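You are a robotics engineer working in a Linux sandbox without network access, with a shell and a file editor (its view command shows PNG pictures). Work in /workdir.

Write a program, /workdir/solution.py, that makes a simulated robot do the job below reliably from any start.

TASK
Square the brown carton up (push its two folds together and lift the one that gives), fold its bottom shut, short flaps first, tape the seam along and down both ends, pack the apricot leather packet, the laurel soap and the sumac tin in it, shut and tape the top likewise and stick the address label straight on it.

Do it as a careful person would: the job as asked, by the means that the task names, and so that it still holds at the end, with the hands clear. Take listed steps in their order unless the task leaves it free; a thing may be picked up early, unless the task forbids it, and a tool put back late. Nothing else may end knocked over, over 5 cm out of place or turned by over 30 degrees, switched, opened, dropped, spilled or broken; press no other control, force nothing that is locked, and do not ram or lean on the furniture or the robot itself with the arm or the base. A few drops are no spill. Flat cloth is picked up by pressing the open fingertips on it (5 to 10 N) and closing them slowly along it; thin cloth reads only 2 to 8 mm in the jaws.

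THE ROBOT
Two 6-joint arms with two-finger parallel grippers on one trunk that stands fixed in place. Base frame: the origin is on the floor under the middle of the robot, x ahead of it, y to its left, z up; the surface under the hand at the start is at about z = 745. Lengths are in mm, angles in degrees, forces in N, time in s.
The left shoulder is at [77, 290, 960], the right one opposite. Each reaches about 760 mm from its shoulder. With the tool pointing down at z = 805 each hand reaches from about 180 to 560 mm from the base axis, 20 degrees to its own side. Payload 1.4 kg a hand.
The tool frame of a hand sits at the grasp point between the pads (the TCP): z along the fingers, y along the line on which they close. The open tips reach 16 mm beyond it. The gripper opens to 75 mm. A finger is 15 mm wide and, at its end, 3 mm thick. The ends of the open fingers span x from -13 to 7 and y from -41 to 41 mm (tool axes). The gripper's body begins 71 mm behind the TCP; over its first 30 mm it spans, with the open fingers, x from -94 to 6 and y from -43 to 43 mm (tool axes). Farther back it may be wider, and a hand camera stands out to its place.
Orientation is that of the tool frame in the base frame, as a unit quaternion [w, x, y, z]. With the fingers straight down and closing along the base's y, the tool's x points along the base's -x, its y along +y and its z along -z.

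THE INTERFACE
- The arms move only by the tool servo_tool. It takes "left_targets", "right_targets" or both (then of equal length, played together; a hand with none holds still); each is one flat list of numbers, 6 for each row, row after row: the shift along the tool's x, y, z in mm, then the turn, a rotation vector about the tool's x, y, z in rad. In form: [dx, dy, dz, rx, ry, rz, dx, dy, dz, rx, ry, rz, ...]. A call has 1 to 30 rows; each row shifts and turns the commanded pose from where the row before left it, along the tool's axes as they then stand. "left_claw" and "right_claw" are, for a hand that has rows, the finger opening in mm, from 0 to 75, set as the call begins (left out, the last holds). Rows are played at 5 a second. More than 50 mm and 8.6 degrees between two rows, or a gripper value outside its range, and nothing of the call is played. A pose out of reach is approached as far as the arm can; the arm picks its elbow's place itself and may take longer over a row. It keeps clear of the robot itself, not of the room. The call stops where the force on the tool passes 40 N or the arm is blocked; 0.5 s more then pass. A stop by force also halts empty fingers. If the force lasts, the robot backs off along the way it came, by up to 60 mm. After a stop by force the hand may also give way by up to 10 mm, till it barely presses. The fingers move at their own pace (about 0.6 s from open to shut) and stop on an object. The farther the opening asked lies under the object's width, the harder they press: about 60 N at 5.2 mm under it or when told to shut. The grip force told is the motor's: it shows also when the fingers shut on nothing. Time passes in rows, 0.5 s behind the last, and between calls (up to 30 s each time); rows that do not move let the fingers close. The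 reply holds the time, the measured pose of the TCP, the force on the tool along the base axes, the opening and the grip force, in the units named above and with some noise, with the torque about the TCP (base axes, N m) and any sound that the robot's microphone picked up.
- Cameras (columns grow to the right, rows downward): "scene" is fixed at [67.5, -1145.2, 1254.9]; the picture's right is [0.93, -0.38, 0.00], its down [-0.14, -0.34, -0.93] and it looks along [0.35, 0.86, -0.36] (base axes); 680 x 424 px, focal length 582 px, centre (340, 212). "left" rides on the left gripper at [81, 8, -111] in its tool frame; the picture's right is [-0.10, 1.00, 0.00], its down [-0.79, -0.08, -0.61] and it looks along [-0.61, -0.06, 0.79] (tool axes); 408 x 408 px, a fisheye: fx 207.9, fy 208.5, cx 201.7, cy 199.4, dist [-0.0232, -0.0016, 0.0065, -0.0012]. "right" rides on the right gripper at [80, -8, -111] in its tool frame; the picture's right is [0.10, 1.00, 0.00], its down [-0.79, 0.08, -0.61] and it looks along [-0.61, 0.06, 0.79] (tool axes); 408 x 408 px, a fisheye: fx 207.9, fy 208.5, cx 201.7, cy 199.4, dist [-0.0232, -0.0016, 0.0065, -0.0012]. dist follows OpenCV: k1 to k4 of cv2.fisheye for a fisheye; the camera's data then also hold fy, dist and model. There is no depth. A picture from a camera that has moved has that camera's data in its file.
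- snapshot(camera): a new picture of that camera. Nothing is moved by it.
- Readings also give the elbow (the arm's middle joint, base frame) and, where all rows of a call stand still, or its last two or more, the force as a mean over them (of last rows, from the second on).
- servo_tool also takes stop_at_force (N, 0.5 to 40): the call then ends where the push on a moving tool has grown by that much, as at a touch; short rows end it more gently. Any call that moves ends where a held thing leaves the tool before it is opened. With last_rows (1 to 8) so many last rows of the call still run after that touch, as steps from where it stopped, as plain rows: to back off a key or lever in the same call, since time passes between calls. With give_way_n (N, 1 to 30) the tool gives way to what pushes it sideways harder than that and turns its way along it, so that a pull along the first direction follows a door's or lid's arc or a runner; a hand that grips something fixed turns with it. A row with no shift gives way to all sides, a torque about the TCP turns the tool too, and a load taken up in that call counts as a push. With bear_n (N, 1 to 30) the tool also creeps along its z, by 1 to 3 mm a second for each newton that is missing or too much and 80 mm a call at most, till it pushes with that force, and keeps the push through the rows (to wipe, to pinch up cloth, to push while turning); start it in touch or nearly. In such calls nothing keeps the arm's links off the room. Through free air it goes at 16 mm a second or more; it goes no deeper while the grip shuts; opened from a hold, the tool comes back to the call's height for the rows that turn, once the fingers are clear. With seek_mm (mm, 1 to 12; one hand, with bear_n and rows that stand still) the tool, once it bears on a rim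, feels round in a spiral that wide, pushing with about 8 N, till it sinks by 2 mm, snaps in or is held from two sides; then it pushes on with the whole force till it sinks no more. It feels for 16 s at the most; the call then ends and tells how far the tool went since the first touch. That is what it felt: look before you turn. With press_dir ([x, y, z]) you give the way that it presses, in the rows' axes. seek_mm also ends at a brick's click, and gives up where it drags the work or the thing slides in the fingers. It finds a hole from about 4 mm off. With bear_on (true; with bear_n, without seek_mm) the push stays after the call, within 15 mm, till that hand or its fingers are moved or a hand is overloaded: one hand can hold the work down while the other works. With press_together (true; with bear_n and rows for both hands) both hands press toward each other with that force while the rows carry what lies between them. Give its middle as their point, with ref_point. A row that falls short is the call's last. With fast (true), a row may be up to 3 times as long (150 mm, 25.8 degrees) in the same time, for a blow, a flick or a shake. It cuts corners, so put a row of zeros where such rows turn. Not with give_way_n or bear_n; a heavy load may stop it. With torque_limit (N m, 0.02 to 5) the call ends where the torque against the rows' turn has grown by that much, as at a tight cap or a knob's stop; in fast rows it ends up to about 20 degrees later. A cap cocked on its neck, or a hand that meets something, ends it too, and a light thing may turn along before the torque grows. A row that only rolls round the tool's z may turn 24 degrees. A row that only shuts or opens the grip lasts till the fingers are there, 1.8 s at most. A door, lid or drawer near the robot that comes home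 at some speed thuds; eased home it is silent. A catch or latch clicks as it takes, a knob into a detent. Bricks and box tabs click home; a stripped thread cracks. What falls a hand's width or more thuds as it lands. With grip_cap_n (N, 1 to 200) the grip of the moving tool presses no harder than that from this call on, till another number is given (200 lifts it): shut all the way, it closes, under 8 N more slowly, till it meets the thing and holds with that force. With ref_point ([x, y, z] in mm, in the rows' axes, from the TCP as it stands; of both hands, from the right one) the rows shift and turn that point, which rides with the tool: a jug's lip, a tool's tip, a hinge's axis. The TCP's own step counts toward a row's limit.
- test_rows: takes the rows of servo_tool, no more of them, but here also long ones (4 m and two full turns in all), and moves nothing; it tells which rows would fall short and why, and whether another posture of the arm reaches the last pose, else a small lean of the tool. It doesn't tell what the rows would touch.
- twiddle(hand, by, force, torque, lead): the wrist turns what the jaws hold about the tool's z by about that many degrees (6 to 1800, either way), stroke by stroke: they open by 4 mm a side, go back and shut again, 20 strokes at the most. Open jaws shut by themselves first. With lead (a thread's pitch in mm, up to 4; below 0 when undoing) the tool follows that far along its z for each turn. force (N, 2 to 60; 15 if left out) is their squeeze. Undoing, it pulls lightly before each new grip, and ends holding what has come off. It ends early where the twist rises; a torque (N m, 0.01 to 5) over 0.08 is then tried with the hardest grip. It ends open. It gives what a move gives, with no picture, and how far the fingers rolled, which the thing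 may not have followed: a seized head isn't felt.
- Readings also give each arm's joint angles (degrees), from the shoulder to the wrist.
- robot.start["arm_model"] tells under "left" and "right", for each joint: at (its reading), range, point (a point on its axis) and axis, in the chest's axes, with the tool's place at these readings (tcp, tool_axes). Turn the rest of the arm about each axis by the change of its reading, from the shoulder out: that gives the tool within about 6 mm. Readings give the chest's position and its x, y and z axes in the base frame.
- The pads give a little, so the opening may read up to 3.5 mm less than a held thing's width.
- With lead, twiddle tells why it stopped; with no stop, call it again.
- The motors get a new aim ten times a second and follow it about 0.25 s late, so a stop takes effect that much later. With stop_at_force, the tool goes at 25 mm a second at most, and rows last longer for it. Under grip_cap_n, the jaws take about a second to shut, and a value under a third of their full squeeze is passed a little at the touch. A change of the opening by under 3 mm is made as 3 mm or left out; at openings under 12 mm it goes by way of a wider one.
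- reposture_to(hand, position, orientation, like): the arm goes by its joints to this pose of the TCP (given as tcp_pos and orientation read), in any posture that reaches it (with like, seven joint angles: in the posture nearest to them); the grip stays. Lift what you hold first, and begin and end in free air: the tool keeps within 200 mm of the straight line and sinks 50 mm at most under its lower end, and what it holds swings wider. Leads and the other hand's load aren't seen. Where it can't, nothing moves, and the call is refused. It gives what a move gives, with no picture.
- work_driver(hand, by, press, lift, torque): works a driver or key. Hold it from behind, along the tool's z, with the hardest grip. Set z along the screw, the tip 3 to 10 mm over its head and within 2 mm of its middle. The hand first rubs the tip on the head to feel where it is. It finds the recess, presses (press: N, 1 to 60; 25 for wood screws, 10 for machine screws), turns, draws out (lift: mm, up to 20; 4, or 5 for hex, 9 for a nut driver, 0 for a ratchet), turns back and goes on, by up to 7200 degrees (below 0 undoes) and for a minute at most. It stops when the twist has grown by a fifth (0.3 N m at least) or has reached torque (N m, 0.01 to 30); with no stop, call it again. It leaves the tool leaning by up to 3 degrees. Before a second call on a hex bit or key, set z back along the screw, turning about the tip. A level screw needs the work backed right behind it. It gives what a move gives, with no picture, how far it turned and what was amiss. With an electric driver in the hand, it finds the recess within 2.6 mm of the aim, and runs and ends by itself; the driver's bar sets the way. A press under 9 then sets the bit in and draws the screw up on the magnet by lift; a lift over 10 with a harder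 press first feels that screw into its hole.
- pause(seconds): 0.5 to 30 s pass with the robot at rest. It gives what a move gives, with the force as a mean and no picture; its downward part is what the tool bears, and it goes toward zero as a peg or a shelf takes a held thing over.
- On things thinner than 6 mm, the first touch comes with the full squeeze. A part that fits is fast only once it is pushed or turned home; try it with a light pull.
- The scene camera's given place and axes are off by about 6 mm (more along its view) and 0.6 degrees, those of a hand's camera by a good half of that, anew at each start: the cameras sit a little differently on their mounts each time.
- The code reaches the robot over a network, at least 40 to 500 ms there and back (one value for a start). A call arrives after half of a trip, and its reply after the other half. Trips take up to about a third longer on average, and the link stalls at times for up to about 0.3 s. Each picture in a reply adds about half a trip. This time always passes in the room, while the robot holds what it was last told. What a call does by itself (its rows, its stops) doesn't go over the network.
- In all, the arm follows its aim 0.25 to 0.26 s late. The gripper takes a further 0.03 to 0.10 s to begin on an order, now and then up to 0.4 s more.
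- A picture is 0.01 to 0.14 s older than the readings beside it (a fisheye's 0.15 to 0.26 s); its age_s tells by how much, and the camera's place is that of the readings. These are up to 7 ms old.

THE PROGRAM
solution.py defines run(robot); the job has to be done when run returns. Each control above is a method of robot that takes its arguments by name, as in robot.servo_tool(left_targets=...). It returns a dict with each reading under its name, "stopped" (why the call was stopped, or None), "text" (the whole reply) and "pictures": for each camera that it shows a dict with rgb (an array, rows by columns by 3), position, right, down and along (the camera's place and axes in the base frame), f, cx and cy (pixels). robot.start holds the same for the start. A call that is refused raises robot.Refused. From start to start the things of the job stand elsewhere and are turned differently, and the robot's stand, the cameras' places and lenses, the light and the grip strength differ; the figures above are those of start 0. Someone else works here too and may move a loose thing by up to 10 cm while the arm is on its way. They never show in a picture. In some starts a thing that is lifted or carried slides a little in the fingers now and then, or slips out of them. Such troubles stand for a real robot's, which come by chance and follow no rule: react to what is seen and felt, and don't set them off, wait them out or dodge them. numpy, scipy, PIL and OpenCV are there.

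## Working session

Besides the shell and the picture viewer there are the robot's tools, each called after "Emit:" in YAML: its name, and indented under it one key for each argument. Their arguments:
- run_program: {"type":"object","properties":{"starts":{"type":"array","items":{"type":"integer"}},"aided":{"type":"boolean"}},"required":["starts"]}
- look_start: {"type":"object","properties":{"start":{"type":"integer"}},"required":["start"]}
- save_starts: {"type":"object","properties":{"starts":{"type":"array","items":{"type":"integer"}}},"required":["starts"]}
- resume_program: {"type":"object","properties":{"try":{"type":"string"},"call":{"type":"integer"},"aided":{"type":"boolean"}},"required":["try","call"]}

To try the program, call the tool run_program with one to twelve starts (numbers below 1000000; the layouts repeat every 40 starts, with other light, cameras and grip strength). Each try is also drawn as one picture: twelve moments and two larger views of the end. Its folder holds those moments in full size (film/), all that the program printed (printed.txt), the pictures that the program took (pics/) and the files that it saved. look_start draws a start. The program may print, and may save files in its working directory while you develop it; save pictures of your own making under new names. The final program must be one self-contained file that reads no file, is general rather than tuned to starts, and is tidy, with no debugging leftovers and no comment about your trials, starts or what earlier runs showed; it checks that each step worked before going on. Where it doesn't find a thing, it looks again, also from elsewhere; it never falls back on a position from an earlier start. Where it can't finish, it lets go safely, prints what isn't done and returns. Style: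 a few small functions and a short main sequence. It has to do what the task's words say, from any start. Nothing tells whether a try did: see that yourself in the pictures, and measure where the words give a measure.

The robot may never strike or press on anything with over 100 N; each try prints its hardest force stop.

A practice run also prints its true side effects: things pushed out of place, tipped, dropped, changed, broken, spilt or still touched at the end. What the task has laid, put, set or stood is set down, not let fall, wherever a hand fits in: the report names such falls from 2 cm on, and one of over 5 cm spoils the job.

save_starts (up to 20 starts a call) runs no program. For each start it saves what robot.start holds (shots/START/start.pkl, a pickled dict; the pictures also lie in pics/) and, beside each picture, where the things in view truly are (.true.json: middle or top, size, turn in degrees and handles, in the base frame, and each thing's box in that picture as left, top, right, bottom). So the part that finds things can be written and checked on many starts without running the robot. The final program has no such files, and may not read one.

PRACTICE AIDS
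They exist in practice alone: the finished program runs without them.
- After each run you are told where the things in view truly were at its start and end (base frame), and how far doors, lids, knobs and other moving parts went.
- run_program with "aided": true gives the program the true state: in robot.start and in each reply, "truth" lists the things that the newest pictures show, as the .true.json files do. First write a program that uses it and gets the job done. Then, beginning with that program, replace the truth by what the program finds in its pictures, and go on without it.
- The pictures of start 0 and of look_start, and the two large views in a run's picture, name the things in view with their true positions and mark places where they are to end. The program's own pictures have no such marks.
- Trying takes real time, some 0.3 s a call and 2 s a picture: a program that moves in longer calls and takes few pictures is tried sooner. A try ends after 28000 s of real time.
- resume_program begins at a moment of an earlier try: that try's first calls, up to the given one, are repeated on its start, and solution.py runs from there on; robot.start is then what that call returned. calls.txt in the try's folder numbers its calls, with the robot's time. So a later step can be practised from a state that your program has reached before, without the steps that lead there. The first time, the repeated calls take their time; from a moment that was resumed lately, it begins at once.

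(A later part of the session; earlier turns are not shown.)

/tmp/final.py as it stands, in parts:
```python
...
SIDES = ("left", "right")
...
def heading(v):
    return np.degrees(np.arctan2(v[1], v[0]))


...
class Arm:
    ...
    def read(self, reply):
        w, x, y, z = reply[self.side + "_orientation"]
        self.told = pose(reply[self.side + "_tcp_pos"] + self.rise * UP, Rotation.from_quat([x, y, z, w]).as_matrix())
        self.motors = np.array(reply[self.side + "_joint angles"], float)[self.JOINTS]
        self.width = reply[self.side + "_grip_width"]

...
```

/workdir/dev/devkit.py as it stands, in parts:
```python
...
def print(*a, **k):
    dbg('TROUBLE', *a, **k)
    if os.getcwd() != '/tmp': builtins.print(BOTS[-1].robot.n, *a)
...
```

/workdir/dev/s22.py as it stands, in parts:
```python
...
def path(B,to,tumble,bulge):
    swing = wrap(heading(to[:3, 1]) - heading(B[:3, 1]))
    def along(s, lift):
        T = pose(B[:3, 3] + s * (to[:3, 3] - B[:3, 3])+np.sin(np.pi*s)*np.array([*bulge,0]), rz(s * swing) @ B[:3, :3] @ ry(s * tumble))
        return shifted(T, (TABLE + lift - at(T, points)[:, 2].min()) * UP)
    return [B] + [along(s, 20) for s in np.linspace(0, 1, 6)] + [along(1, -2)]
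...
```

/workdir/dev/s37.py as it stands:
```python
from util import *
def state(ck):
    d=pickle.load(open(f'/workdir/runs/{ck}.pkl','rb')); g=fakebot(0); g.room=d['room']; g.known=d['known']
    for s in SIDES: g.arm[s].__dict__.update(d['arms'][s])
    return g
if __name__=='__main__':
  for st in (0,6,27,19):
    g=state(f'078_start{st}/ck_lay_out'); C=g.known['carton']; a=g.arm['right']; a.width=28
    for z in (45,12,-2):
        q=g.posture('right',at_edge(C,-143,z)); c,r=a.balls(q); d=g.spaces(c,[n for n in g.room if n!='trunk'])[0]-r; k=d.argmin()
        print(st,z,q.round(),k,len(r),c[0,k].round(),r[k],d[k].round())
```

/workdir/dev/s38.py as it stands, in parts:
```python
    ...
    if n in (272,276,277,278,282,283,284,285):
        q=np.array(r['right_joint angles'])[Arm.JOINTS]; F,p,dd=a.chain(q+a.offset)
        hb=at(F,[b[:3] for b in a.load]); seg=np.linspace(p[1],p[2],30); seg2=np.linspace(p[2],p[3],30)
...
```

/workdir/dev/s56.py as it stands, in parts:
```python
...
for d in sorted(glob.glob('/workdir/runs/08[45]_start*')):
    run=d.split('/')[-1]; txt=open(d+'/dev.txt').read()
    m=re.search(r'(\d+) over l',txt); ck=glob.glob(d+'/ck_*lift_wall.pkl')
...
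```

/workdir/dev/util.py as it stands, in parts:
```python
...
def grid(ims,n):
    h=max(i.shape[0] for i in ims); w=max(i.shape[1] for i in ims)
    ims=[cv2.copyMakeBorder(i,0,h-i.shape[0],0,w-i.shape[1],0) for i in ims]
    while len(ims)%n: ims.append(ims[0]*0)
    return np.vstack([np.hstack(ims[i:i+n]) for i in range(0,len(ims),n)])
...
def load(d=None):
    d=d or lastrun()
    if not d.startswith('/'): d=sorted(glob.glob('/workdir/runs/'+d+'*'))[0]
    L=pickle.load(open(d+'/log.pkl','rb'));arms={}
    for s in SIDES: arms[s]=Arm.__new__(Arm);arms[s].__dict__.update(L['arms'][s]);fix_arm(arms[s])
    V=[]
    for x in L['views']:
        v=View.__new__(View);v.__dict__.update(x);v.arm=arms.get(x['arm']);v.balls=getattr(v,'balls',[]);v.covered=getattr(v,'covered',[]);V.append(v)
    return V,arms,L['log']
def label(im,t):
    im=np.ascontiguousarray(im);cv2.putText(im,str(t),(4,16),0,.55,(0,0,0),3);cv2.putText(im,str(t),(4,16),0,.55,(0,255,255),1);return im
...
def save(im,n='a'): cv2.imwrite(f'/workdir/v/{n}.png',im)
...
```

```bash
cd /workdir/dev; sed -n 1,200p ../src/g_fold.py
```

```text
# ---------------------------------------------------------------- standing the carton up and folding its flaps

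# Where the carton stands while its bottom is shut, and from then on.
PLACES = {"bottom": pose([393, -69, TABLE + 130.5], rz(12.5)), "top": pose([437, -70, TABLE + 59.3], rz(14))}


def pinch(F, skew, depth, along=0.0, camera=-1):
    """The pose of a hand that holds the flap F from above; its camera is on this side, its tips lean the other way."""
    z = ry(camera * skew) @ -UP
    return F @ tip([along, -BOARD / 2, depth], axes(z, [camera, 0, 0]))


def note_box(bot, B, upper, lower=None, corner=None):
    known = bot.known
    known.update(box=B, upper=np.array(upper, float), lower=known["lower"] if lower is None else lower,
                 corner=known["corner"] if corner is None else corner)
    bot.room["carton"] = panels(B, known["upper"], known["lower"], known["corner"])


def box_state(bot):
    return [bot.known[key] for key in ("box", "upper", "lower", "corner")]


def doubt(bot):
    """Remembers the carton's present state as one that it may still be in after the next move."""
    B, upper, lower, corner = box_state(bot)
    bot.known["maybe"].append((B, upper.copy(), lower, corner))


def see_box(bot, bend=6, favour=0.01):
    """Measures where the carton stands, how square it is and how its upper flaps stand; returns the pictures.

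    Of the states that it may be in, the one that fits best is taken, with a favour for the one that is expected.
    If none fits well, it is sought round about.
    """
    def measure(B, upper, lower, corner):
        def state(x):
            return moved(B, x), upper + x[5:] * (list(upper) != SHUT), lower, corner + x[4]

        x, quality = fit(views, lambda x: faces(*state(x)), (8, 8, 4, 2, 4, *[bend] * 4))
        return quality, state(x)

    views = look_round(bot, at(bot.known["box"], [0, 0, 50]))
    states = [box_state(bot), *bot.known["maybe"]]
    found = [measure(*state) for state in states]
    if max(quality for quality, _ in found) < 0.39 + 0.03 * bot.tries:
        found += [measure(search(views, B, faces(np.eye(4), *shape))[0], *shape) for B, *shape in states]
    qualities = [quality + favour * (k % len(states) == 0) for k, (quality, _) in enumerate(found)]
    dbg("box", np.round(qualities, 3).tolist())
    if max(qualities) < 0.31:
        raise Trouble("the carton is not to be seen")
    note_box(bot, *found[np.argmax(qualities)][1])
    bot.known["maybe"] = []
    return views


def stand_up(bot):
    """Takes the carton by its bent flap and stands it on its top flaps, bottom up."""
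    def holding(B, sag=0):
        return pinch(flap(B, "left", bent - sag, corner), 38, 38)

    if "box" not in bot.known:
        note_box(bot, tube(bot.known["carton"], bot.known["corner"]), (0, 0, bot.known["bent"], 0), (0, 0, 0, 0))
    (start, (_, _, bent, _), _, corner), end = box_state(bot), PLACES["bottom"]
    if start[2, 2] > 0.5:
        return
    bot.meet(back(holding(start), 70), REST, (50, None))
    bot.move(left=holding(start), speed=60)
    if bot.grip("left", 0, 6, grip_cap_n=30) < 1.5:
        raise Trouble("the bent flap is not between the fingers")
    bot.arm["left"].carry("carton", 0.8, at(inv(holding(start)), start[:3, 3]))
    doubt(bot)
    note_box(bot, end, bot.known["upper"])
    way, turns = [], [heading(B[:3, 0]) for B in (start, end)]
    for s in np.linspace(0, 1, 9):
        B = pose(blend(start, end, s)[:3, 3] + np.sin(np.pi * s) * np.array([-40, 60, 0]),
                 rz(turns[0] + s ** 1.5 * (turns[1] - turns[0])) @ rx(90 - 90 * s))
        B[2, 3] = TABLE + 30 + np.abs(B[2, :3]) @ [114, 79, 131]
        way.append(holding(B, 4 * s))
    bot.move(left=way, speed=100, spin=25, hold=3)
    bot.move(left=shifted(holding(end, 2), 3 * UP), speed=30)
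    bot.arm["left"].carry()
    bot.move(left=shifted(holding(end), 2 * UP), hold=2)
    bot.grip("left", 40, grip_cap_n=200)
    bot.move(left=back(holding(end), 60))
    see_box(bot)
    if bot.known["box"][2, 2] < 0.5:
        raise Trouble("the carton does not stand")


def hold_flap(bot, name, skew, camera, along=0, outward=0):
    """Pinches an upper flap with the left hand, and bends it outward by this angle at least."""
    B, upper, _, corner = box_state(bot)
    angle = upper[WALLS.index(name)]
    grip = pinch(flap(B, name, min(angle, -outward) if outward else angle, corner), skew, 41, along, camera)
    if bot.arm["left"].thing != name:
        let_go(bot, "left")
        bot.meet(back(grip, 60), REST, (40, None))
        bot.move(left=grip, speed=60)
        if bot.grip("left", 0, 5) < 1.5:
            raise Trouble(f"the {name} flap is not between the fingers")
        bot.arm["left"].carry(name)


def let_go(bot, side, width=34, away=60):
    """Opens a hand that holds something, and draws it back."""
    arm = bot.arm[side]
    if arm.thing:
        arm.carry()
        bot.move(**{side: arm.goal, side + "_push": 0 * UP})
        bot.grip(side, max(width, min(arm.width + 16, 75)), grip_cap_n=200)
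        bot.move(**{side: back(arm.goal, away)})


def centre_box(bot):
    """Slides the standing carton back to its working place by a long flap, if it has strayed from there."""
    B, upper, lower, _ = box_state(bot)
    place = PLACES["top" if lower[0] > 45 else "bottom"]
    far, askew = gap(B, shifted(place, (B - place)[2, 3] * UP))
    if (far > 25 or askew > 5) and list(upper) != SHUT:
        dbg("centre", B[:3, 3], heading(B[:3, 0]))
        hold_flap(bot, *(("left", 20, -1) if upper[2] < 15 else ("right", 20, 1)))
        to = pose([*place[:2, 3], B[2, 3]], place[:3, :3])
        bot.move(left=to @ inv(B) @ bot.arm["left"].goal, speed=30, spin=10, hold=3)
        note_box(bot, to, upper)
        let_go(bot, "left")
        see_box(bot)


def error(arm):
    """How far the point where the hand pushes lies from where it is meant to be."""
    return at(arm.true(), arm.contact) - at(arm.goal, arm.contact)


def bend(bot, side, name, turns, play=0):
    """Pushes a flap inward while the other hand holds the carton, keeps it there till it has set, and lets it back.

    The turns are the hand's bearing, tilt and roll at the start, half way and at the end. A short flap is pushed with
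    shut fingers and folded far enough to spring back to level; a long one is pushed with one finger's pad.
    """
    def touch(angle):
        R = B[:3, :3] @ hand(*(np.interp(angle, [0, to / 2, to], values) for values in zip(*turns)))
        slack = play * np.clip((100 - angle) / 20, -1, 1) * np.clip(angle / 15, 0, 1) * B[:3, 0]
        return shifted(touching(flap(B, name, angle, corner), R, 56, 9 * short, finger, opening), give + slack)

    def press(angle, aside=0):
        """Tells by how many degrees the flap lags, and by how far the finger has slid toward the flap's edge."""
        F = flap(B, name, angle - np.clip(lag, 0, 20), corner)
        force = np.interp(angle - start, [0, 22, 90, 155], [0, 4.6, 4.6, 3.6]) * (1 if short else 1.5)
        inward = np.interp(angle, [-10, 15, 50], [0, 1.5 if short else 3, 0])
        push = F[:3, :3] @ [aside, -force - more, outward - inward]
        if holder.thing:
            holder.contact = at(inv(holder.goal), at(touch(angle), pusher.contact))
        bot.move(**{side: touch(angle), side + "_push": push, other(side): holder.goal,
                    other(side) + "_push": -push * [0.8, 0.8, 0]}, speed=45)
        moved_by = error(holder) * [1, 1, 0] - give
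        give[:] += 0.7 * moved_by
        give[:] *= 14 / max(np.linalg.norm(give), 14)
        _, behind, beyond = (error(pusher) - moved_by) @ flap(B, name, angle, corner)[:3, :3]
        dbg(f"{angle:.0f}:{behind:.0f}/{beyond:.0f}", end=" ")
        if abs(beyond) > 32 or np.linalg.norm(moved_by) > 24:
            raise Trouble(f"the finger has slid off the {name} flap")
        if behind < -35 and angle < 90:
            upper[k] = start - 28
            raise Trouble(f"the finger has missed the {name} flap")
        return behind, beyond

    (B, upper, _, corner), k, give = box_state(bot), WALLS.index(name), np.zeros(3)
    pusher, holder, start = bot.arm[side], bot.arm[other(side)], upper[k]
    short, to, opening, finger = (True, 166 - 8 * k, 0, 0) if k < 2 else (False, 90, 50, 1 if side == "left" else -1)
    doubt(bot)
    pusher.carry(contact=(-1, finger * opening / 2, 14))
    bot.go(side, back(touch(start - 10), 35), opening)
    bot.move(**{side: touch(start - 10)}, speed=60)
    angle, lag, more, outward, asides = start - 5, 0, 0, 0, itertools.cycle((2.5, -2.5, 4, -4))
    for _ in range(26):
        last, angle = angle, min(to, angle + 15 - np.clip(lag - 3, 0, 15))
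        lag, slid = press(angle, next(asides) if angle < last + 6 and angle < to else 0)
        if angle > 20 and abs(lag) < 12:
            upper[k] = max(upper[k], 0.6 * angle)
        more = np.clip(more + 0.1 * lag, 0 if angle < 100 else -1.5, 4)
        outward = np.clip(outward - 0.1 * slid * (angle > 35), -2.5, 2.5)
        if last == to and abs(lag) < 12:
            break
    else:
        raise Trouble(f"the {name} flap does not fold")
    bot.robot.pause(seconds=25)
    upper[k] = 0.6 * to
    note_box(bot, B, upper)
    way = [touch(angle) for angle in np.linspace(to, 0.6 * to - 12, 5)]
    bot.move(**{side: way[1], other(side): holder.goal}, left_push=0 * UP, right_push=0 * UP, speed=60)
    bot.move(**{side: way[2:] + [shifted(way[-1], 25 * UP)]}, speed=80)
    pusher.carry()
    snap(bot, "free")


def fold_short(bot):
    """Folds the two short flaps in, and looks that they stay down."""
```

```bash
cd /workdir/dev; cat > s42.py <<'E'
from s37 import *
import glob,re,os
for d in sorted(glob.glob('/workdir/runs/08[79]_*')):
    if not os.path.exists(d+'/log.pkl'): continue
    L={n:rep for n,name,rep in pickle.load(open(d+'/log.pkl','rb'))['log']}
    t=open(d+'/dev.txt').read()
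    for k in ('8','14'):
        if f'checkpoint {k}_fold_long' not in t: continue
        part=t[t.index(f'checkpoint {k}_fold_long'):]
        rows=re.findall(r'^(\d+) \[\s*(-?[\d.]+)\s+(-?[\d.]+)\s+([\d.]+)\s*\] \[',part,re.M)[:36]
        B=pickle.load(open(d+f'/ck_{k}_fold_long.pkl','rb'))['known']['box']
        J=[(float(x),float(z),float(a),L[int(n)]['right_joint angles']) for n,x,z,a in rows]
        near=[j for x,z,a,j in J if x<-100]
        print(d[-12:],k,round(np.linalg.norm(B[:2,3]-[60,-300])),'far q3',[round(j[3]) for x,z,a,j in J[:8]],'a',J[2][2],'near max q3,q4,q5,|q6|',np.abs(near).max(0)[[3,4,5,6]].round() if near else '', 'min q4',np.min(near,0)[4] if near else '')
E
python3 s42.py | sort -k2,2n -s
```

```text
087_start129 8 398 far q3 [54, 50, 47, 48, 49, 49, 56, 54] a 76.0 near max q3,q4,q5,|q6| [153.  69.  41.  94.] min q4 48.7
087_start131 8 398 far q3 [52, 51, 47, 46, 50, 49, 56, 54] a 76.0 near max q3,q4,q5,|q6| [154.  63.  43.  95.] min q4 42.6
087_start141 8 398 far q3 [52, 51, 46, 46, 47, 47, 53, 53] a 76.0 near max q3,q4,q5,|q6| [153.  65.  40.  93.] min q4 42.9
087_start146 8 402 far q3 [49, 48, 44, 43, 48, 47, 56, 52] a 76.0 near max q3,q4,q5,|q6| [154.  64.  45.  96.] min q4 42.5
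087_start155 8 392 far q3 [55, 53, 50, 50, 49, 49, 55, 55] a 76.0 near max q3,q4,q5,|q6| [153.  68.  40.  89.] min q4 47.7
087_start157 8 397 far q3 [55, 52, 50, 50, 52, 52, 58, 56] a 76.0 near max q3,q4,q5,|q6| [153.  65.  56. 103.] min q4 45.4
/087_start17 8 395 far q3 [54, 51, 49, 50, 52, 52, 59, 57] a 76.0 near max q3,q4,q5,|q6| [155.  67.  46.  98.] min q4 46.8
/087_start22 8 391 far q3 [58, 56, 53, 53, 55, 54, 60, 59] a 76.0 near max q3,q4,q5,|q6| [154.  71.  43.  96.] min q4 50.6
/087_start24 8 401 far q3 [50, 48, 44, 45, 48, 47, 54, 54] a 76.0 near max q3,q4,q5,|q6| [154.  67.  41.  94.] min q4 44.6
/087_start88 8 394 far q3 [55, 55, 52, 52, 53, 52, 59, 58] a 76.0 near max q3,q4,q5,|q6| [153.  69.  42.  94.] min q4 49.3
/087_start92 8 399 far q3 [53, 53, 48, 49, 49, 49, 56, 54] a 76.0 near max q3,q4,q5,|q6| [153.  58.  54. 106.] min q4 38.3
089_start159 8 397 far q3 [58, 55, 50, 49, 49, 49, 54, 54] a 77.0 near max q3,q4,q5,|q6| [155.  65.  43. 100.] min q4 43.7
089_start181 8 390 far q3 [53, 53, 40, 41, 42, 44, 50, 48] a 78.0 near max q3,q4,q5,|q6| [153.  71.  37.  87.] min q4 48.5
089_start235 8 397 far q3 [57, 55, 46, 46, 46, 46, 51, 50] a 78.0 near max q3,q4,q5,|q6| [156.  57.  56. 106.] min q4 35.9
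/089_start65 8 394 far q3 [57, 56, 50, 50, 52, 51, 57, 56] a 77.0 near max q3,q4,q5,|q6| [154.  66.  48. 102.] min q4 45.8
/089_start68 8 391 far q3 [57, 54, 52, 51, 57, 57, 61, 60] a 76.0 near max q3,q4,q5,|q6| [154.  70.  49. 100.] min q4 50.9
/089_start69 8 397 far q3 [59, 56, 50, 50, 52, 52, 56, 54] a 77.0 near max q3,q4,q5,|q6| [155.  63.  54. 109.] min q4 42.9
/089_start70 8 406 far q3 [54, 53, 45, 45, 41, 41, 47, 46] a 77.0 near max q3,q4,q5,|q6| [137.  39.  52. 100.] min q4 38.9
/089_start72 8 403 far q3 [50, 49, 38, 35, 34, 32, 41, 39] a 78.0 near max q3,q4,q5,|q6| [155.  56.  47. 101.] min q4 31.6
/089_start74 8 393 far q3 [54, 52, 49, 49, 51, 50, 55, 55] a 76.0 near max q3,q4,q5,|q6| [154.  67.  42.  95.] min q4 45.1
/089_start76 8 398 far q3 [50, 49, 45, 44, 49, 48, 54, 52] a 76.0 near max q3,q4,q5,|q6| [153.  69.  45.  96.] min q4 48.8
/089_start83 8 401 far q3 [50, 49, 43, 41, 42, 43, 48, 48] a 77.0 near max q3,q4,q5,|q6| [154.  62.  47.  98.] min q4 38.3
087_start129 14 436 far q3 [39, 37, 31, 31, 38, 39, 49, 49] a 76.0 near max q3,q4,q5,|q6| [165.  59.  35.  82.] min q4 20.6
087_start131 14 441 far q3 [34, 33, 21, 31, 38, 40, 51, 51] a 76.0 near max q3,q4,q5,|q6| [164.  51.  37.  82.] min q4 14.0
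087_start141 14 443 far q3 [42, 40, 35, 34, 36, 34, 48, 48] a 76.0 near max q3,q4,q5,|q6| [167.  46.  39.  92.] min q4 8.6
087_start146 14 441 far q3 [47, 45, 40, 40, 43, 41, 52, 52] a 76.0 near max q3,q4,q5,|q6| [168.  49.  41.  90.] min q4 13.7
087_start157 14 442 far q3 [41, 39, 34, 34, 37, 36, 49, 49] a 76.0 near max q3,q4,q5,|q6| [166.  53.  39.  86.] min q4 16.5
/087_start17 14 438 far q3 [33, 34, 30, 31, 33, 29, 46, 45] a 76.0 near max q3,q4,q5,|q6| [165.  60.  34.  79.] min q4 21.3
/087_start22 14 428 far q3 [39, 45, 34, 33, 37, 37, 48, 45] a 76.0 near max q3,q4,q5,|q6|  min q4 
/087_start24 14 443 far q3 [40, 38, 34, 34, 39, 39, 49, 50] a 76.0 near max q3,q4,q5,|q6| [165.  55.  35.  84.] min q4 16.0
/087_start88 14 443 far q3 [40, 39, 34, 32, 36, 37, 50, 47] a 76.0 near max q3,q4,q5,|q6| [166.  53.  36.  84.] min q4 15.8
/087_start92 14 436 far q3 [49, 48, 43, 43, 48, 46, 56, 56] a 76.0 near max q3,q4,q5,|q6| [167.  48.  43.  93.] min q4 15.4
089_start159 14 436 far q3 [50, 48, 44, 44, 46, 46, 54, 54] a 76.0 near max q3,q4,q5,|q6| [168.  56.  34.  86.] min q4 18.0
089_start235 14 436 far q3 [48, 48, 33, 31, 32, 32, 45, 45] a 78.0 near max q3,q4,q5,|q6| [168.  46.  44.  92.] min q4 11.5
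/089_start65 14 436 far q3 [46, 43, 34, 34, 38, 36, 48, 46] a 77.0 near max q3,q4,q5,|q6| [167.  55.  38.  88.] min q4 18.2
/089_start68 14 442 far q3 [41, 38, 35, 34, 37, 37, 49, 49] a 76.0 near max q3,q4,q5,|q6| [167.  55.  38.  86.] min q4 18.2
/089_start69 14 443 far q3 [41, 38, 34, 32, 36, 34, 47, 46] a 76.0 near max q3,q4,q5,|q6| [167.  49.  41.  94.] min q4 13.5
/089_start70 14 436 far q3 [42, 42, 32, 29, 31, 33, 44, 43] a 77.0 near max q3,q4,q5,|q6| [166.  51.  42.  85.] min q4 14.5
/089_start72 14 439 far q3 [45, 42, 23, 35, 42, 38, 29, 29] a 78.0 near max q3,q4,q5,|q6| [166.  28.  39.  91.] min q4 16.9
/089_start74 14 443 far q3 [41, 36, 35, 35, 40, 40, 50, 49] a 76.0 near max q3,q4,q5,|q6| [167.  49.  38.  88.] min q4 12.4
/089_start76 14 443 far q3 [41, 41, 33, 31, 36, 36, 47, 46] a 76.0 near max q3,q4,q5,|q6| [166.  55.  40.  87.] min q4 17.5Traceback (most recent call last):
  File "/workdir/dev/s42.py", line 14, in <module>
    print(d[-12:],k,round(np.linalg.norm(B[:2,3]-[60,-300])),'far q3',[round(j[3]) for x,z,a,j in J[:8]],'a',J[2][2],'near max q3,q4,q5,|q6|',np.abs(near).max(0)[[3,4,5,6]].round() if near else '', 'min q4',np.min(near,0)[4] if near else '')
                                                                                                             ~^^^
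IndexError: list index out of range
```

```bash
cd /workdir/runs; awk '/checkpoint 8_/{f=1} f' 089_start70/dev.txt | cut -c1-190 | head -62
```

```text
checkpoint 8_fold_long at call 274
274  l [ 324.   13. 1109.] e[-1. -0.  3.] a0 P[ 0.9 -0.6 -1.6] w50 r [ 304. -124. 1105.] e[ 2.  0. -2.] a0 P[ 0.1  0.2 -0.4] w70
     Bt-1
gun [ 467.  -465.8  746.8] 4.0 1.3 0.58
slid [0.  1.3]
slid [-3.3  6.2]
300 [138   4  73] [138.7  -5.5   0.4] [-0.3  0.2  0.7]
301 [138   4  73] [139.2  -1.7   3.1] [-0.3  0.2  0.8]
steep 77
302 [126   4  77] [134.4   0.7   1.9] [-2.4  0.5 -0.3]
303 [126   4  77] [133.8   1.1   1.8] [-2.7 -0.1  0.7]
304 [130.8   4.   77. ] [129.8   5.3   2.3] [-5.2 -0.1 -0. ]
305 [130.8   4.   77. ] [129.6   4.6   2.8] [-5.6 -1.1  1.5]
306 [130.8  26.   73.5] [129.4   3.8  23.2] [-5.6 -1.2  1.2]
307 [130.8  26.   73.5] [130.4   3.3  26.2] [-5.8 -1.6  1.3]
308 [130.8  46.   68. ] [127.3  -0.8  50.6] [-5.4 -0.8  0. ]
309 [130.8  46.   68. ] [127.   -0.9  52.1] [-5.  -0.3 -0.8]
310 [130.8   4.   77. ] [124.1  -9.5  -3. ] [-8.  -0.4  0.9]
311 [130.8   4.   77. ] [123.6 -10.   -0.9] [-7.9 -0.   2. ]
312 [130.8  26.   73.5] [124.3  -6.7  15.2] [-6.5  1.9 -0.3]
313 [130.8  26.   73.5] [124.4  -3.7  23.9] [-6.8  1.7  0.3]
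314 [130.8  46.   68. ] [124.8   4.3  34.7] [-6.8  1.   1. ]
315 [130.8  46.   68. ] [124.4   5.4  44.4] [-7.5  0.1  1.6]
TROUBLE tape: no tape is laid on the far end
['tape', 'tape_far_end', 'lay_tape']
316 trouble l [331. -82. 934.] e[ 1. -0. -4.] a1 P[  2.8   0.8 -22.1] w74 r [512. -39. 924.] e[ -5.  -7. -11.] a3 P[-7.4 -1.4  1.6] w22
     Bb90 Bt2 C[ 408 -136  876]y14t90 Fb90 Ft0 e gun[ 503    3 1073]y43t102
slid [-2.4  6.8]
box [0.345, 0.457]
gun [ 487.2 -476.4  747.7] 5.0 1.3 0.59
slid [2.4 3.3]
slid [2.9 2.2]
gun [ 464.4 -462.9  747.7] 4.0 1.3 0.58
slid [-0.8  0.4]
slid [-0.8  1.1]
388 [138   4  73] [136.2   2.4   4.3] [-0.  -0.5  0.8]
389 [138   4  73] [137.2   0.6   3.3] [ 0.1 -0.4  0.7]
steep 78
390 [126   4  78] [128.9  -0.    4.5] [-2.1 -0.2  0.2]
391 [126   4  78] [128.5   0.3   0.8] [-2.3 -0.7  1.1]
  call 392 heard: rip
392 [125.5   4.   78. ] [125.7   1.5   2.9] [-5.5 -0.7  1. ]
393 [125.5   4.   78. ] [125.7  -0.9   3.6] [-5.4 -0.3  0.4]
  call 394 heard: rip
394 [125.5  26.   74.5] [124.7  -4.9  21.4] [-5.7 -0.1  0.8]
395 [125.5  26.   74.5] [125.3  -2.6  27. ] [-5.1  0.7 -0.5]
  call 396 heard: rip
396 [125.5  46.   68. ] [125.2  -1.1  38.4] [-5.6  0.   1.1]
397 [125.5  46.   68. ] [125.2  -1.3  46.1] [-5.6  0.2  1. ]
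398 far l [332. -78. 933.] e[-1.  2. -6.] a1 P[  2.    0.6 -21.7] w74 r [515. -50. 925.] e[ 0. -4. -6.] a1 P[-5.5 -0.7  1. ] w22
      soap[ 376 -353  766]y-79t0 C[ 406 -137  876]y12t90 Ft1 Lb95 c tin[ 475 -338  763]y-83t0 e gun[ 511  -37 1073]y12t90
399 [128.5  52.   65. ] [126.8   0.7  48.8] [-1.2 -0.   0.9]
400 [130.5  76.   64. ] [128.7   2.6  70.9] [-0.1 -0.2  1. ]
401 [105.  80.  65.] [103.3   1.1  76.2] [-0.1 -0.2  0.9]
402 [105.  80.  65.] [106.3  -0.   81.7] [0.1 0.1 0.3]
403 [105.  71.  65.] [105.8  -0.2  68.3] [-0.7 -0.5 -0.7]
  call 404 heard: rip
404 [105.   68.3  65. ] [105.3   2.5  69.2] [-1.3 -0.5 -6. ]
  call 405 heard: rip
405 [77.  68.3 66. ] [77.2  1.1 70. ] [-1.8 -0.5 -8.4]
slid [-1.   4.3]
  call 409 heard: rip, rip
```

```bash
cd /workdir/runs; awk '/checkpoint 7_/{f=1} f' 089_start181/dev.txt | cut -c1-260 | head -28; echo ...; awk '/checkpoint 11_/{f=1} f' 089_start181/dev.txt | cut -c1-200 | head -60; sed -n 200,290p ../src/g_fold.py
```

```text
checkpoint 7_fold_short at call 317
317  l [ 324.    8. 1110.] e[-1.  2.  4.] a0 P[ 1.3 -1.  -2.2] w34 r [ 303. -131. 1105.] e[ 2. -0. -0.] a1 P[ 0.7  1.3 -2.2] w0
11:3/-4 26:5/-5 39:2/-5 54:1/-5 69:-4/-6 84:-6/-8 90:-1/-8 90:-1/-8 337 free l [389. -95. 939.] e[ 1.  2. -1.] a0 P[-0.1 -0.6 -0.5] w2 r [ 379. -108. 1028.] e[-1. -0.  1.] a0 P[ 0.5  0.8 -1. ] w50
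     B92 Bt1 C[ 414 -149  876]y13t90 Fb53 L88 Lb96 R88
-16:-11/5 -1:-23/8 14:-12/3 29:-5/1 44:-1/-1 59:-2/-2 74:4/-3 88:13/-6 90:14/-6 90:14/-5 90:13/-4 90:13/-4 90:14/-3 90:14/-3 90:14/-3 90:14/-3 90:14/-3 90:14/-3 90:14/-3 90:14/-3 90:14/-3 90:14/-3 90:14/-2 90:14/-3 90:14/-3 90:14/-3 TROUBLE fold_long: the left
['fold_long', 'bend']
373 trouble l [390. -71. 955.] e[-3. -1. 14.] a1 P[  3.7  -7.5 -13.8] w49 r [ 413. -173.  919.] e[  7. -15.  -5.] a4 P[-1.7  7.4 -0. ] w70
     Bb76 Bt0 C[ 419 -166  872]y14t86 Fb55 Ft17
box [0.41, 0.349, 0.364, 0.409, 0.284, 0.327]
box [0.413, 0.412]
checkpoint 8_fold_long at call 399
399  l [ 319.    6. 1105.] e[0. 1. 2.] a0 P[-0.3  0.1  0.3] w50 r [ 296. -134. 1103.] e[ 2. -0. -0.] a1 P[ 1.1  1.6 -2.7] w70
     B88 Bb50 C[ 415 -150  876]y14t90 Fb45 L92 R92 Rt1
gun [ 467.1 -284.9  748.3] 1.0 1.41 0.59
slid [ 0.3 -3. ]
slid [0.2 0.3]
424 [138   4  73] [137.3  -0.3   4.1] [ 1.1  1.  -1.8]
425 [138   4  73] [137.1   0.1   3.9] [ 1.   0.8 -1.4]
steep 78
  call 426 heard: rip
426 [126   4  78] [125.6   1.    4.9] [-1.   0.9 -1.8]
427 [126   4  78] [125.7  -0.3  -0.3] [-1.3  0.7 -1.2]
428 [122.7   4.   78. ] [124.3   0.2   6.5] [-4.5  1.  -1.8]
429 [122.7   4.   78. ] [123.4   0.5   3.2] [-4.9  0.5 -0.9]
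  call 430 heard: rip
430 [122.7  26.   74.5] [122.5   0.3  22.4] [-5.4  0.  -0.1]
431 [122.7  26.   74.5] [123.1   0.1  27.4] [-5.   0.4 -0.8]
  call 432 heard: rip
...
checkpoint 11_set_upright at call 529
529  l [ 365.    9. 1035.] e[-0.  2.  2.] a0 P[-0.3  0.2  0.4] w34 r [ 345. -122. 1033.] e[ 1. -1. -0.] a0 P[ 0.4  0.8 -1. ] w67
     Bt0 C[ 455 -145  802]y-165t90 Rb99
packet [549.8 550.3 735.2] 94.0 1.1 0.59
packet [547.1 552.7 740.5] 94.0 0.62 0.7
545 gripped l [552. 544. 764.] e[ 1.  1. -4.] a0 P[ 0.4  0.5 -1.4] w50 r [ 381. -370. 1001.] e[ 1. -2. -1.] a0 P[ 0.1  0.1 -0.7] w67
     acket[557 553 760]y95t0
550 in l [ 433. -108.  796.] e[ 2. -1. 11.] a1 P[ 0.2 -0.8 -1.5] w50 r [ 382. -370. 1001.] e[ 1. -2. -1.] a0 P[ 0.1  0.2 -0.5] w67
     Fb90 Lb90 Rb98 acket[ 449 -108  787]y8t27
packet inside 0.57 [ -3.6 -38.3 -57.3]
soap [ 506.6 -406.7  740.3] 92.0 1.17 0.61
soap [ 505.7 -408.   738.5] 92.0 1.2 0.75
571 gripped l [ 381.  370. 1001.] e[ 1.  2. -0.] a0 P[ 0.4 -0.2 -1.2] w61 r [ 505. -404.  768.] e[-1. -0. -2.] a0 P[-0.1  0.1  0.9] w46
      soap[ 523 -402  766]y93t0 Ft6 Rb90 acket[ 448 -110  763]y10t0
576 in l [ 381.  370. 1002.] e[1. 2. 0.] a0 P[ 0.4 -0.2 -1.4] w61 r [416. -47. 787.] e[5. 0. 2.] a1 P[-0.9 -0.1  0.1] w46
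      soap[432 -42 780]y-166t15 Rt0
soap inside 1.19 [  6.4  33.4 -57.3]
tin [ 337.4 -394.4  745.2] -0.0 1.17 0.66
tin [ 340.9 -398.2  742.9] -0.0 1.09 0.63
598 gripped l [ 381.  370. 1002.] e[1. 2. 0.] a0 P[ 0.5 -0.2 -1.4] w61 r [ 334. -391.  769.] e[ 1. -2.  2.] a1 P[ 1.5 -0.6 -4.6] w53
      soap[439 -35 767]y-164t4 acket[ 448 -110  762]y10t0 c tin[ 355 -393  763]y88t0 e gun[ 447 -291  779]y1t0
602 in l [ 381.  370. 1002.] e[1. 2. 1.] a0 P[ 0.5 -0.2 -1.4] w61 r [469. -31. 783.] e[0. 1. 1.] a0 P[-0.3 -0.4  0.4] w52
      soap[434 -36 765]y-166t0 Lt-2 c tin[488 -25 781]y152t12
tin inside 0.83 [ 55.9  33.2 -57.3]
box [0.467]
checkpoint 12_pack at call 617
617  l [ 381.  368. 1000.] e[ 1.  0. -2.] a0 P[-0.5 -0.1  1.3] w61 r [ 375. -100. 1055.] e[-1. -2.  3.] a0 P[ 0.2  0.6 -1.5] w60
      soap[432 -35 765]y-166t0 C[ 455 -143  802]y-165t90 acket[ 448 -109  762]y10t0 c tin[486 -22 765]y152t0
TROUBLE fold_short: the near flap is not between the fingers
['fold_short', 'hold_flap']
624 trouble l [313. -66. 904.] e[-2.  8. -2.] a2 P[ 0.7 -2.8 -1.5] w0 r [ 382. -368. 1003.] e[2. 0. 2.] a0 P[ 0.8 -0.2 -2.8] w60
      soap[431 -65 790]y-158t14 Bt2 C[ 469 -172  800]y-158t76 Lt-1 acket[ 456 -133  769]y17t14 c tin[485 -49 789]y161t14
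box [0.474]
centre [424.7 -92.4 800.7] 22.57020519917398
TROUBLE fold_short: the left hand cannot reach [376. -37. 968.]
['fold_short', 'centre_box', 'hold_flap', 'meet', 'posture']
642 trouble l [ 356.    6. 1030.] e[ 1. -2. -1.] a0 P[-0.1  0.2  0.2] w0 r [ 334. -122. 1030.] e[ 0.  0. -2.] a0 P[-0.3 -0.3  0.7] w60
      soap[428 -60 765]y-157t0 Bt1 C[ 465 -161  802]y-157t90 acket[ 454 -130  762]y18t0 c tin[481 -43 765]y161t0
box [0.477]
centre [424.8 -91.9 800.4] 22.6640223548553
TROUBLE fold_short: the left hand cannot reach [376. -37. 968.]
['fold_short', 'centre_box', 'hold_flap', 'meet', 'posture']
659 trouble l [ 358.  -14. 1029.] e[ 1. -2. -0.] a0 P[ 0.   0.1 -0.5] w0 r [ 331. -139. 1028.] e[-0.  1. -1.] a0 P[-0.6 -1.   2. ] w60
box [0.469, 0.469]
centre [425.1 -92.1 800.2] 22.489972417176702
TROUBLE fold_short: the left hand cannot reach [377. -37. 968.]
['fold_short', 'centre_box', 'hold_flap', 'meet', 'posture']
676 trouble l [ 357.  -13. 1028.] e[ 1. -2. -2.] a0 P[-0.3  0.2  0.2] w0 r [ 331. -140. 1030.] e[-0. -0.  1.] a0 P[ 0.7  0.7 -1.3] w60
TROUBLE GAVE UP fold_short
checkpoint 14_put_gun at call 684
684  l [ 379.  368. 1001.] e[-1. -0. -0.] a0 P[-0.   0.   0.1] w0 r [ 380. -368. 1002.] e[-0. -0.  1.] a0 P[ 0.2 -0.  -0.8] w60
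     e gun[ 448 -300  779]y3t0
TROUBLE push_carton_aside: the right hand cannot reach [ 471. -204.  854.]
['push_carton_aside', 'meet', 'go', 'posture']
687 trouble l [ 379.  368. 1001.] e[-1. -0. -0.] a0 P[-0.1  0.   0.4] w0 r [ 381. -369. 1003.] e[ 0. -1.  1.] a0 P[ 0.1  0.1 -0.8] w70
box [0.474]
TROUBLE push_carton_aside: the right hand cannot reach [ 471. -203.  853.]
['push_carton_aside', 'meet', 'go', 'posture']
705 trouble l [ 380.  369. 1000.] e[ 0.  1. -1.] a0 P[-0.3 -0.1  0.8] w0 r [ 331. -140. 1029.] e[-0.  0. -0.] a0 P[ 0.1  0.1 -0.2] w70
box [0.47]
    """Folds the two short flaps in, and looks that they stay down."""
    centre_box(bot)
    if bot.known["upper"][0] < 80:
        hold_flap(bot, "near", 46, 1, 12)
        bend(bot, "right", "far", [(8, 48, -4), (13, 19, 0), (0, 30, 0)])
    if bot.known["upper"][1] < 80:
        hold_flap(bot, "left", 20, -1, 65, 8)
        bend(bot, "right", "near", [(43, 19, -43), (27, 22, -27), (51, 13, -51)], play=4)
    let_go(bot, "left")
    see_box(bot, bend=10)
    if bot.known["upper"][:2].min() < 80:
        raise Trouble("a short flap still stands up")


def backstop(B):
    """The right hand's pose with its fingertips against the carton's right wall."""
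    return tip(at(B, [0, -84, 43]), B[:3, :3] @ hand(90, 46))


def fold_long(bot):
    """Folds the two long flaps over the short ones; they spring back half way."""
    centre_box(bot)
    if bot.known["upper"][3] < 40:
        hold_flap(bot, "left", 20, -1, 65)
        bend(bot, "right", "right", [(55, 40, -52)] * 3)
        let_go(bot, "left")
    if bot.known["upper"][2] < 40:
        B = bot.known["box"]
        clear = shifted(backstop(B), -25 * B[:3, 1])
        bot.arm["right"].carry(contact=(-6, 0, 14))
        bot.go("right", clear, 70)
        bot.move(right=backstop(B), speed=50)
        bend(bot, "left", "left", [(-55, 40, 52)] * 3)
        bot.move(right=clear)
        bot.arm["right"].carry()
    see_box(bot, bend=10)
    if bot.known["upper"][2:].min() < 40:
        raise Trouble("a long flap still stands up")
```

```bash
cd /workdir/dev; cat > s42.py <<'E'
from s37 import *
import glob
for d in sorted(glob.glob('/workdir/runs/089_*')):
    try: K=pickle.load(open(d+'/ck_12_pack.pkl','rb'))
    except: continue
    k=K['known']; B=k['box']; print(d[-9:],B[:3,3].round(),round(heading(B[:3,0]),1),k['upper'].round(),round(k['corner'],1), 'off',[K['arms'][s]['offset'].round(1) for s in SIDES], [round(K['arms'][s]['rise'],1) for s in SIDES])
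V,_,log=load('089_start181')
for n,name,r in log:
    if 616<=n<=626:
        print(n,name,r.get('left_tcp_pos'),r.get('left_wrist_force'),r.get('left_grip_width'),[(x['name'][13:],x['centre'],x['yaw'],x.get('tilt'),x.get('now')) for x in (r.get('truth') or []) if x['name'] in('brown carton','brown carton right top flap')])
idx=[i for i,v in enumerate(V) if 604<=v.n<=626]
ims=[label(cv2.resize(V[i].rgb[:,:,::-1],(408,408)) if V[i].arm else V[i].rgb[16:424,130:538,::-1],str(V[i].n)) for i in idx]
save(grid(ims,4))
E
python3 s42.py
```

```text
_start159 [431. -68. 803.] 13.7 [-0.  3.  2.  4.] 92.4 off [array([ 1.7, -0.1, -0.2, -3.7,  0.3,  3.6]), array([-0.8,  0. , -0. ,  0.2,  3. , -2.1])] [np.float64(4.3), np.float64(4.3)]
_start181 [425. -70. 803.] 14.4 [-1.  3.  3.  8.] 87.7 off [array([ 0.3,  0.2,  0. ,  1. , -0.2, -3.2]), array([-0.3,  0.2,  0.2,  2.8,  0.2, -1.9])] [np.float64(4.0), np.float64(4.0)]
_start235 [432. -67. 802.] 14.1 [-1.  3.  3.  2.] 92.3 off [array([ 1.2,  0.1, -0.2,  0.4,  1.1, -0.5]), array([-1.4,  0.3,  0.3,  2.4, -1.6, -0.7])] [np.float64(5.1), np.float64(5.1)]
9_start65 [430. -68. 805.] 13.8 [0. 3. 5. 3.] 92.2 off [array([-0.4, -0. , -0.2, -0.6, -0. ,  1.6]), array([ 0.4, -0.1, -0.1, -1.4, -0.3, -2.6])] [np.float64(5.1), np.float64(5.1)]
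9_start68 [435. -66. 802.] 14.2 [-1.  4.  5.  3.] 92.5 off [array([-1.5,  0.2,  0.2,  1.3,  0.4, -2. ]), array([ 1.6, -0.2, -0.2, -2.3, -0.5, -1.3])] [np.float64(3.0), np.float64(3.0)]
9_start69 [435. -67. 804.] 13.9 [1. 5. 3. 5.] 92.3 off [array([-1.9,  0.2,  0.2,  1.9, -1.9,  2.6]), array([ 1. , -0.1, -0.2, -1.2, -1.4, -4.2])] [np.float64(3.5), np.float64(3.5)]
9_start70 [429. -66. 803.] 13.8 [-1.  3.  1.  5.] 92.6 off [array([ 2.5, -0.3, -0.3, -3.3,  1.7, -0.3]), array([-3. ,  0.2,  0.1,  1.8, -2.8,  3. ])] [np.float64(3.7), np.float64(3.7)]
9_start72 [427. -67. 804.] 14.5 [2. 2. 1. 5.] 91.7 off [array([ 1.1,  0.1, -0.3,  1.4, -1.3,  2.3]), array([-0.9,  0.5,  0.6,  4.2,  1.1,  1. ])] [np.float64(3.7), np.float64(3.7)]
9_start74 [435. -68. 805.] 13.5 [2. 4. 1. 5.] 92.5 off [array([-0.9,  0.1,  0. ,  1.4, -0.3,  2.3]), array([ 0.9, -0.2, -0. ,  0.1,  1. , -0.2])] [np.float64(2.2), np.float64(2.2)]
9_start76 [436. -67. 803.] 14.4 [-3.  4.  1.  3.] 92.0 off [array([-0.7,  0.3,  0.1,  1.1,  1.2, -0.2]), array([ 1.7, -0.1, -0.1, -1.3,  1.7,  0. ])] [np.float64(5.3), np.float64(5.3)]
9_start83 [432. -67. 803.] 14.7 [1. 4. 2. 5.] 91.4 off [array([ 0.1,  0. ,  0. ,  0.3, -1.1, -1. ]), array([-0.9,  0.1,  0.3,  1.5, -1.3,  0.6])] [np.float64(3.4), np.float64(3.4)]
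9_start87 [431. -64. 802.] 14.7 [-1.  3.  3.  3.] 92.0 off [array([ 0.7, -0. ,  0.2,  1.1,  1. , -1.3]), array([ 0.2,  0.4,  0.3,  2. ,  1.2, -2.6])] [np.float64(3.8), np.float64(3.8)]Traceback (most recent call last):
  File "/workdir/dev/s42.py", line 10, in <module>
    print(n,name,r.get('left_tcp_pos'),r.get('left_wrist_force'),r.get('left_grip_width'),[(x['name'][13:],x['centre'],x['yaw'],x.get('tilt'),x.get('now')) for x in (r.get('truth') or []) if x['name'] in('brown carton','brown carton right top flap')])
                                                                                                                       ~^^^^^^^
KeyError: 'yaw'
```

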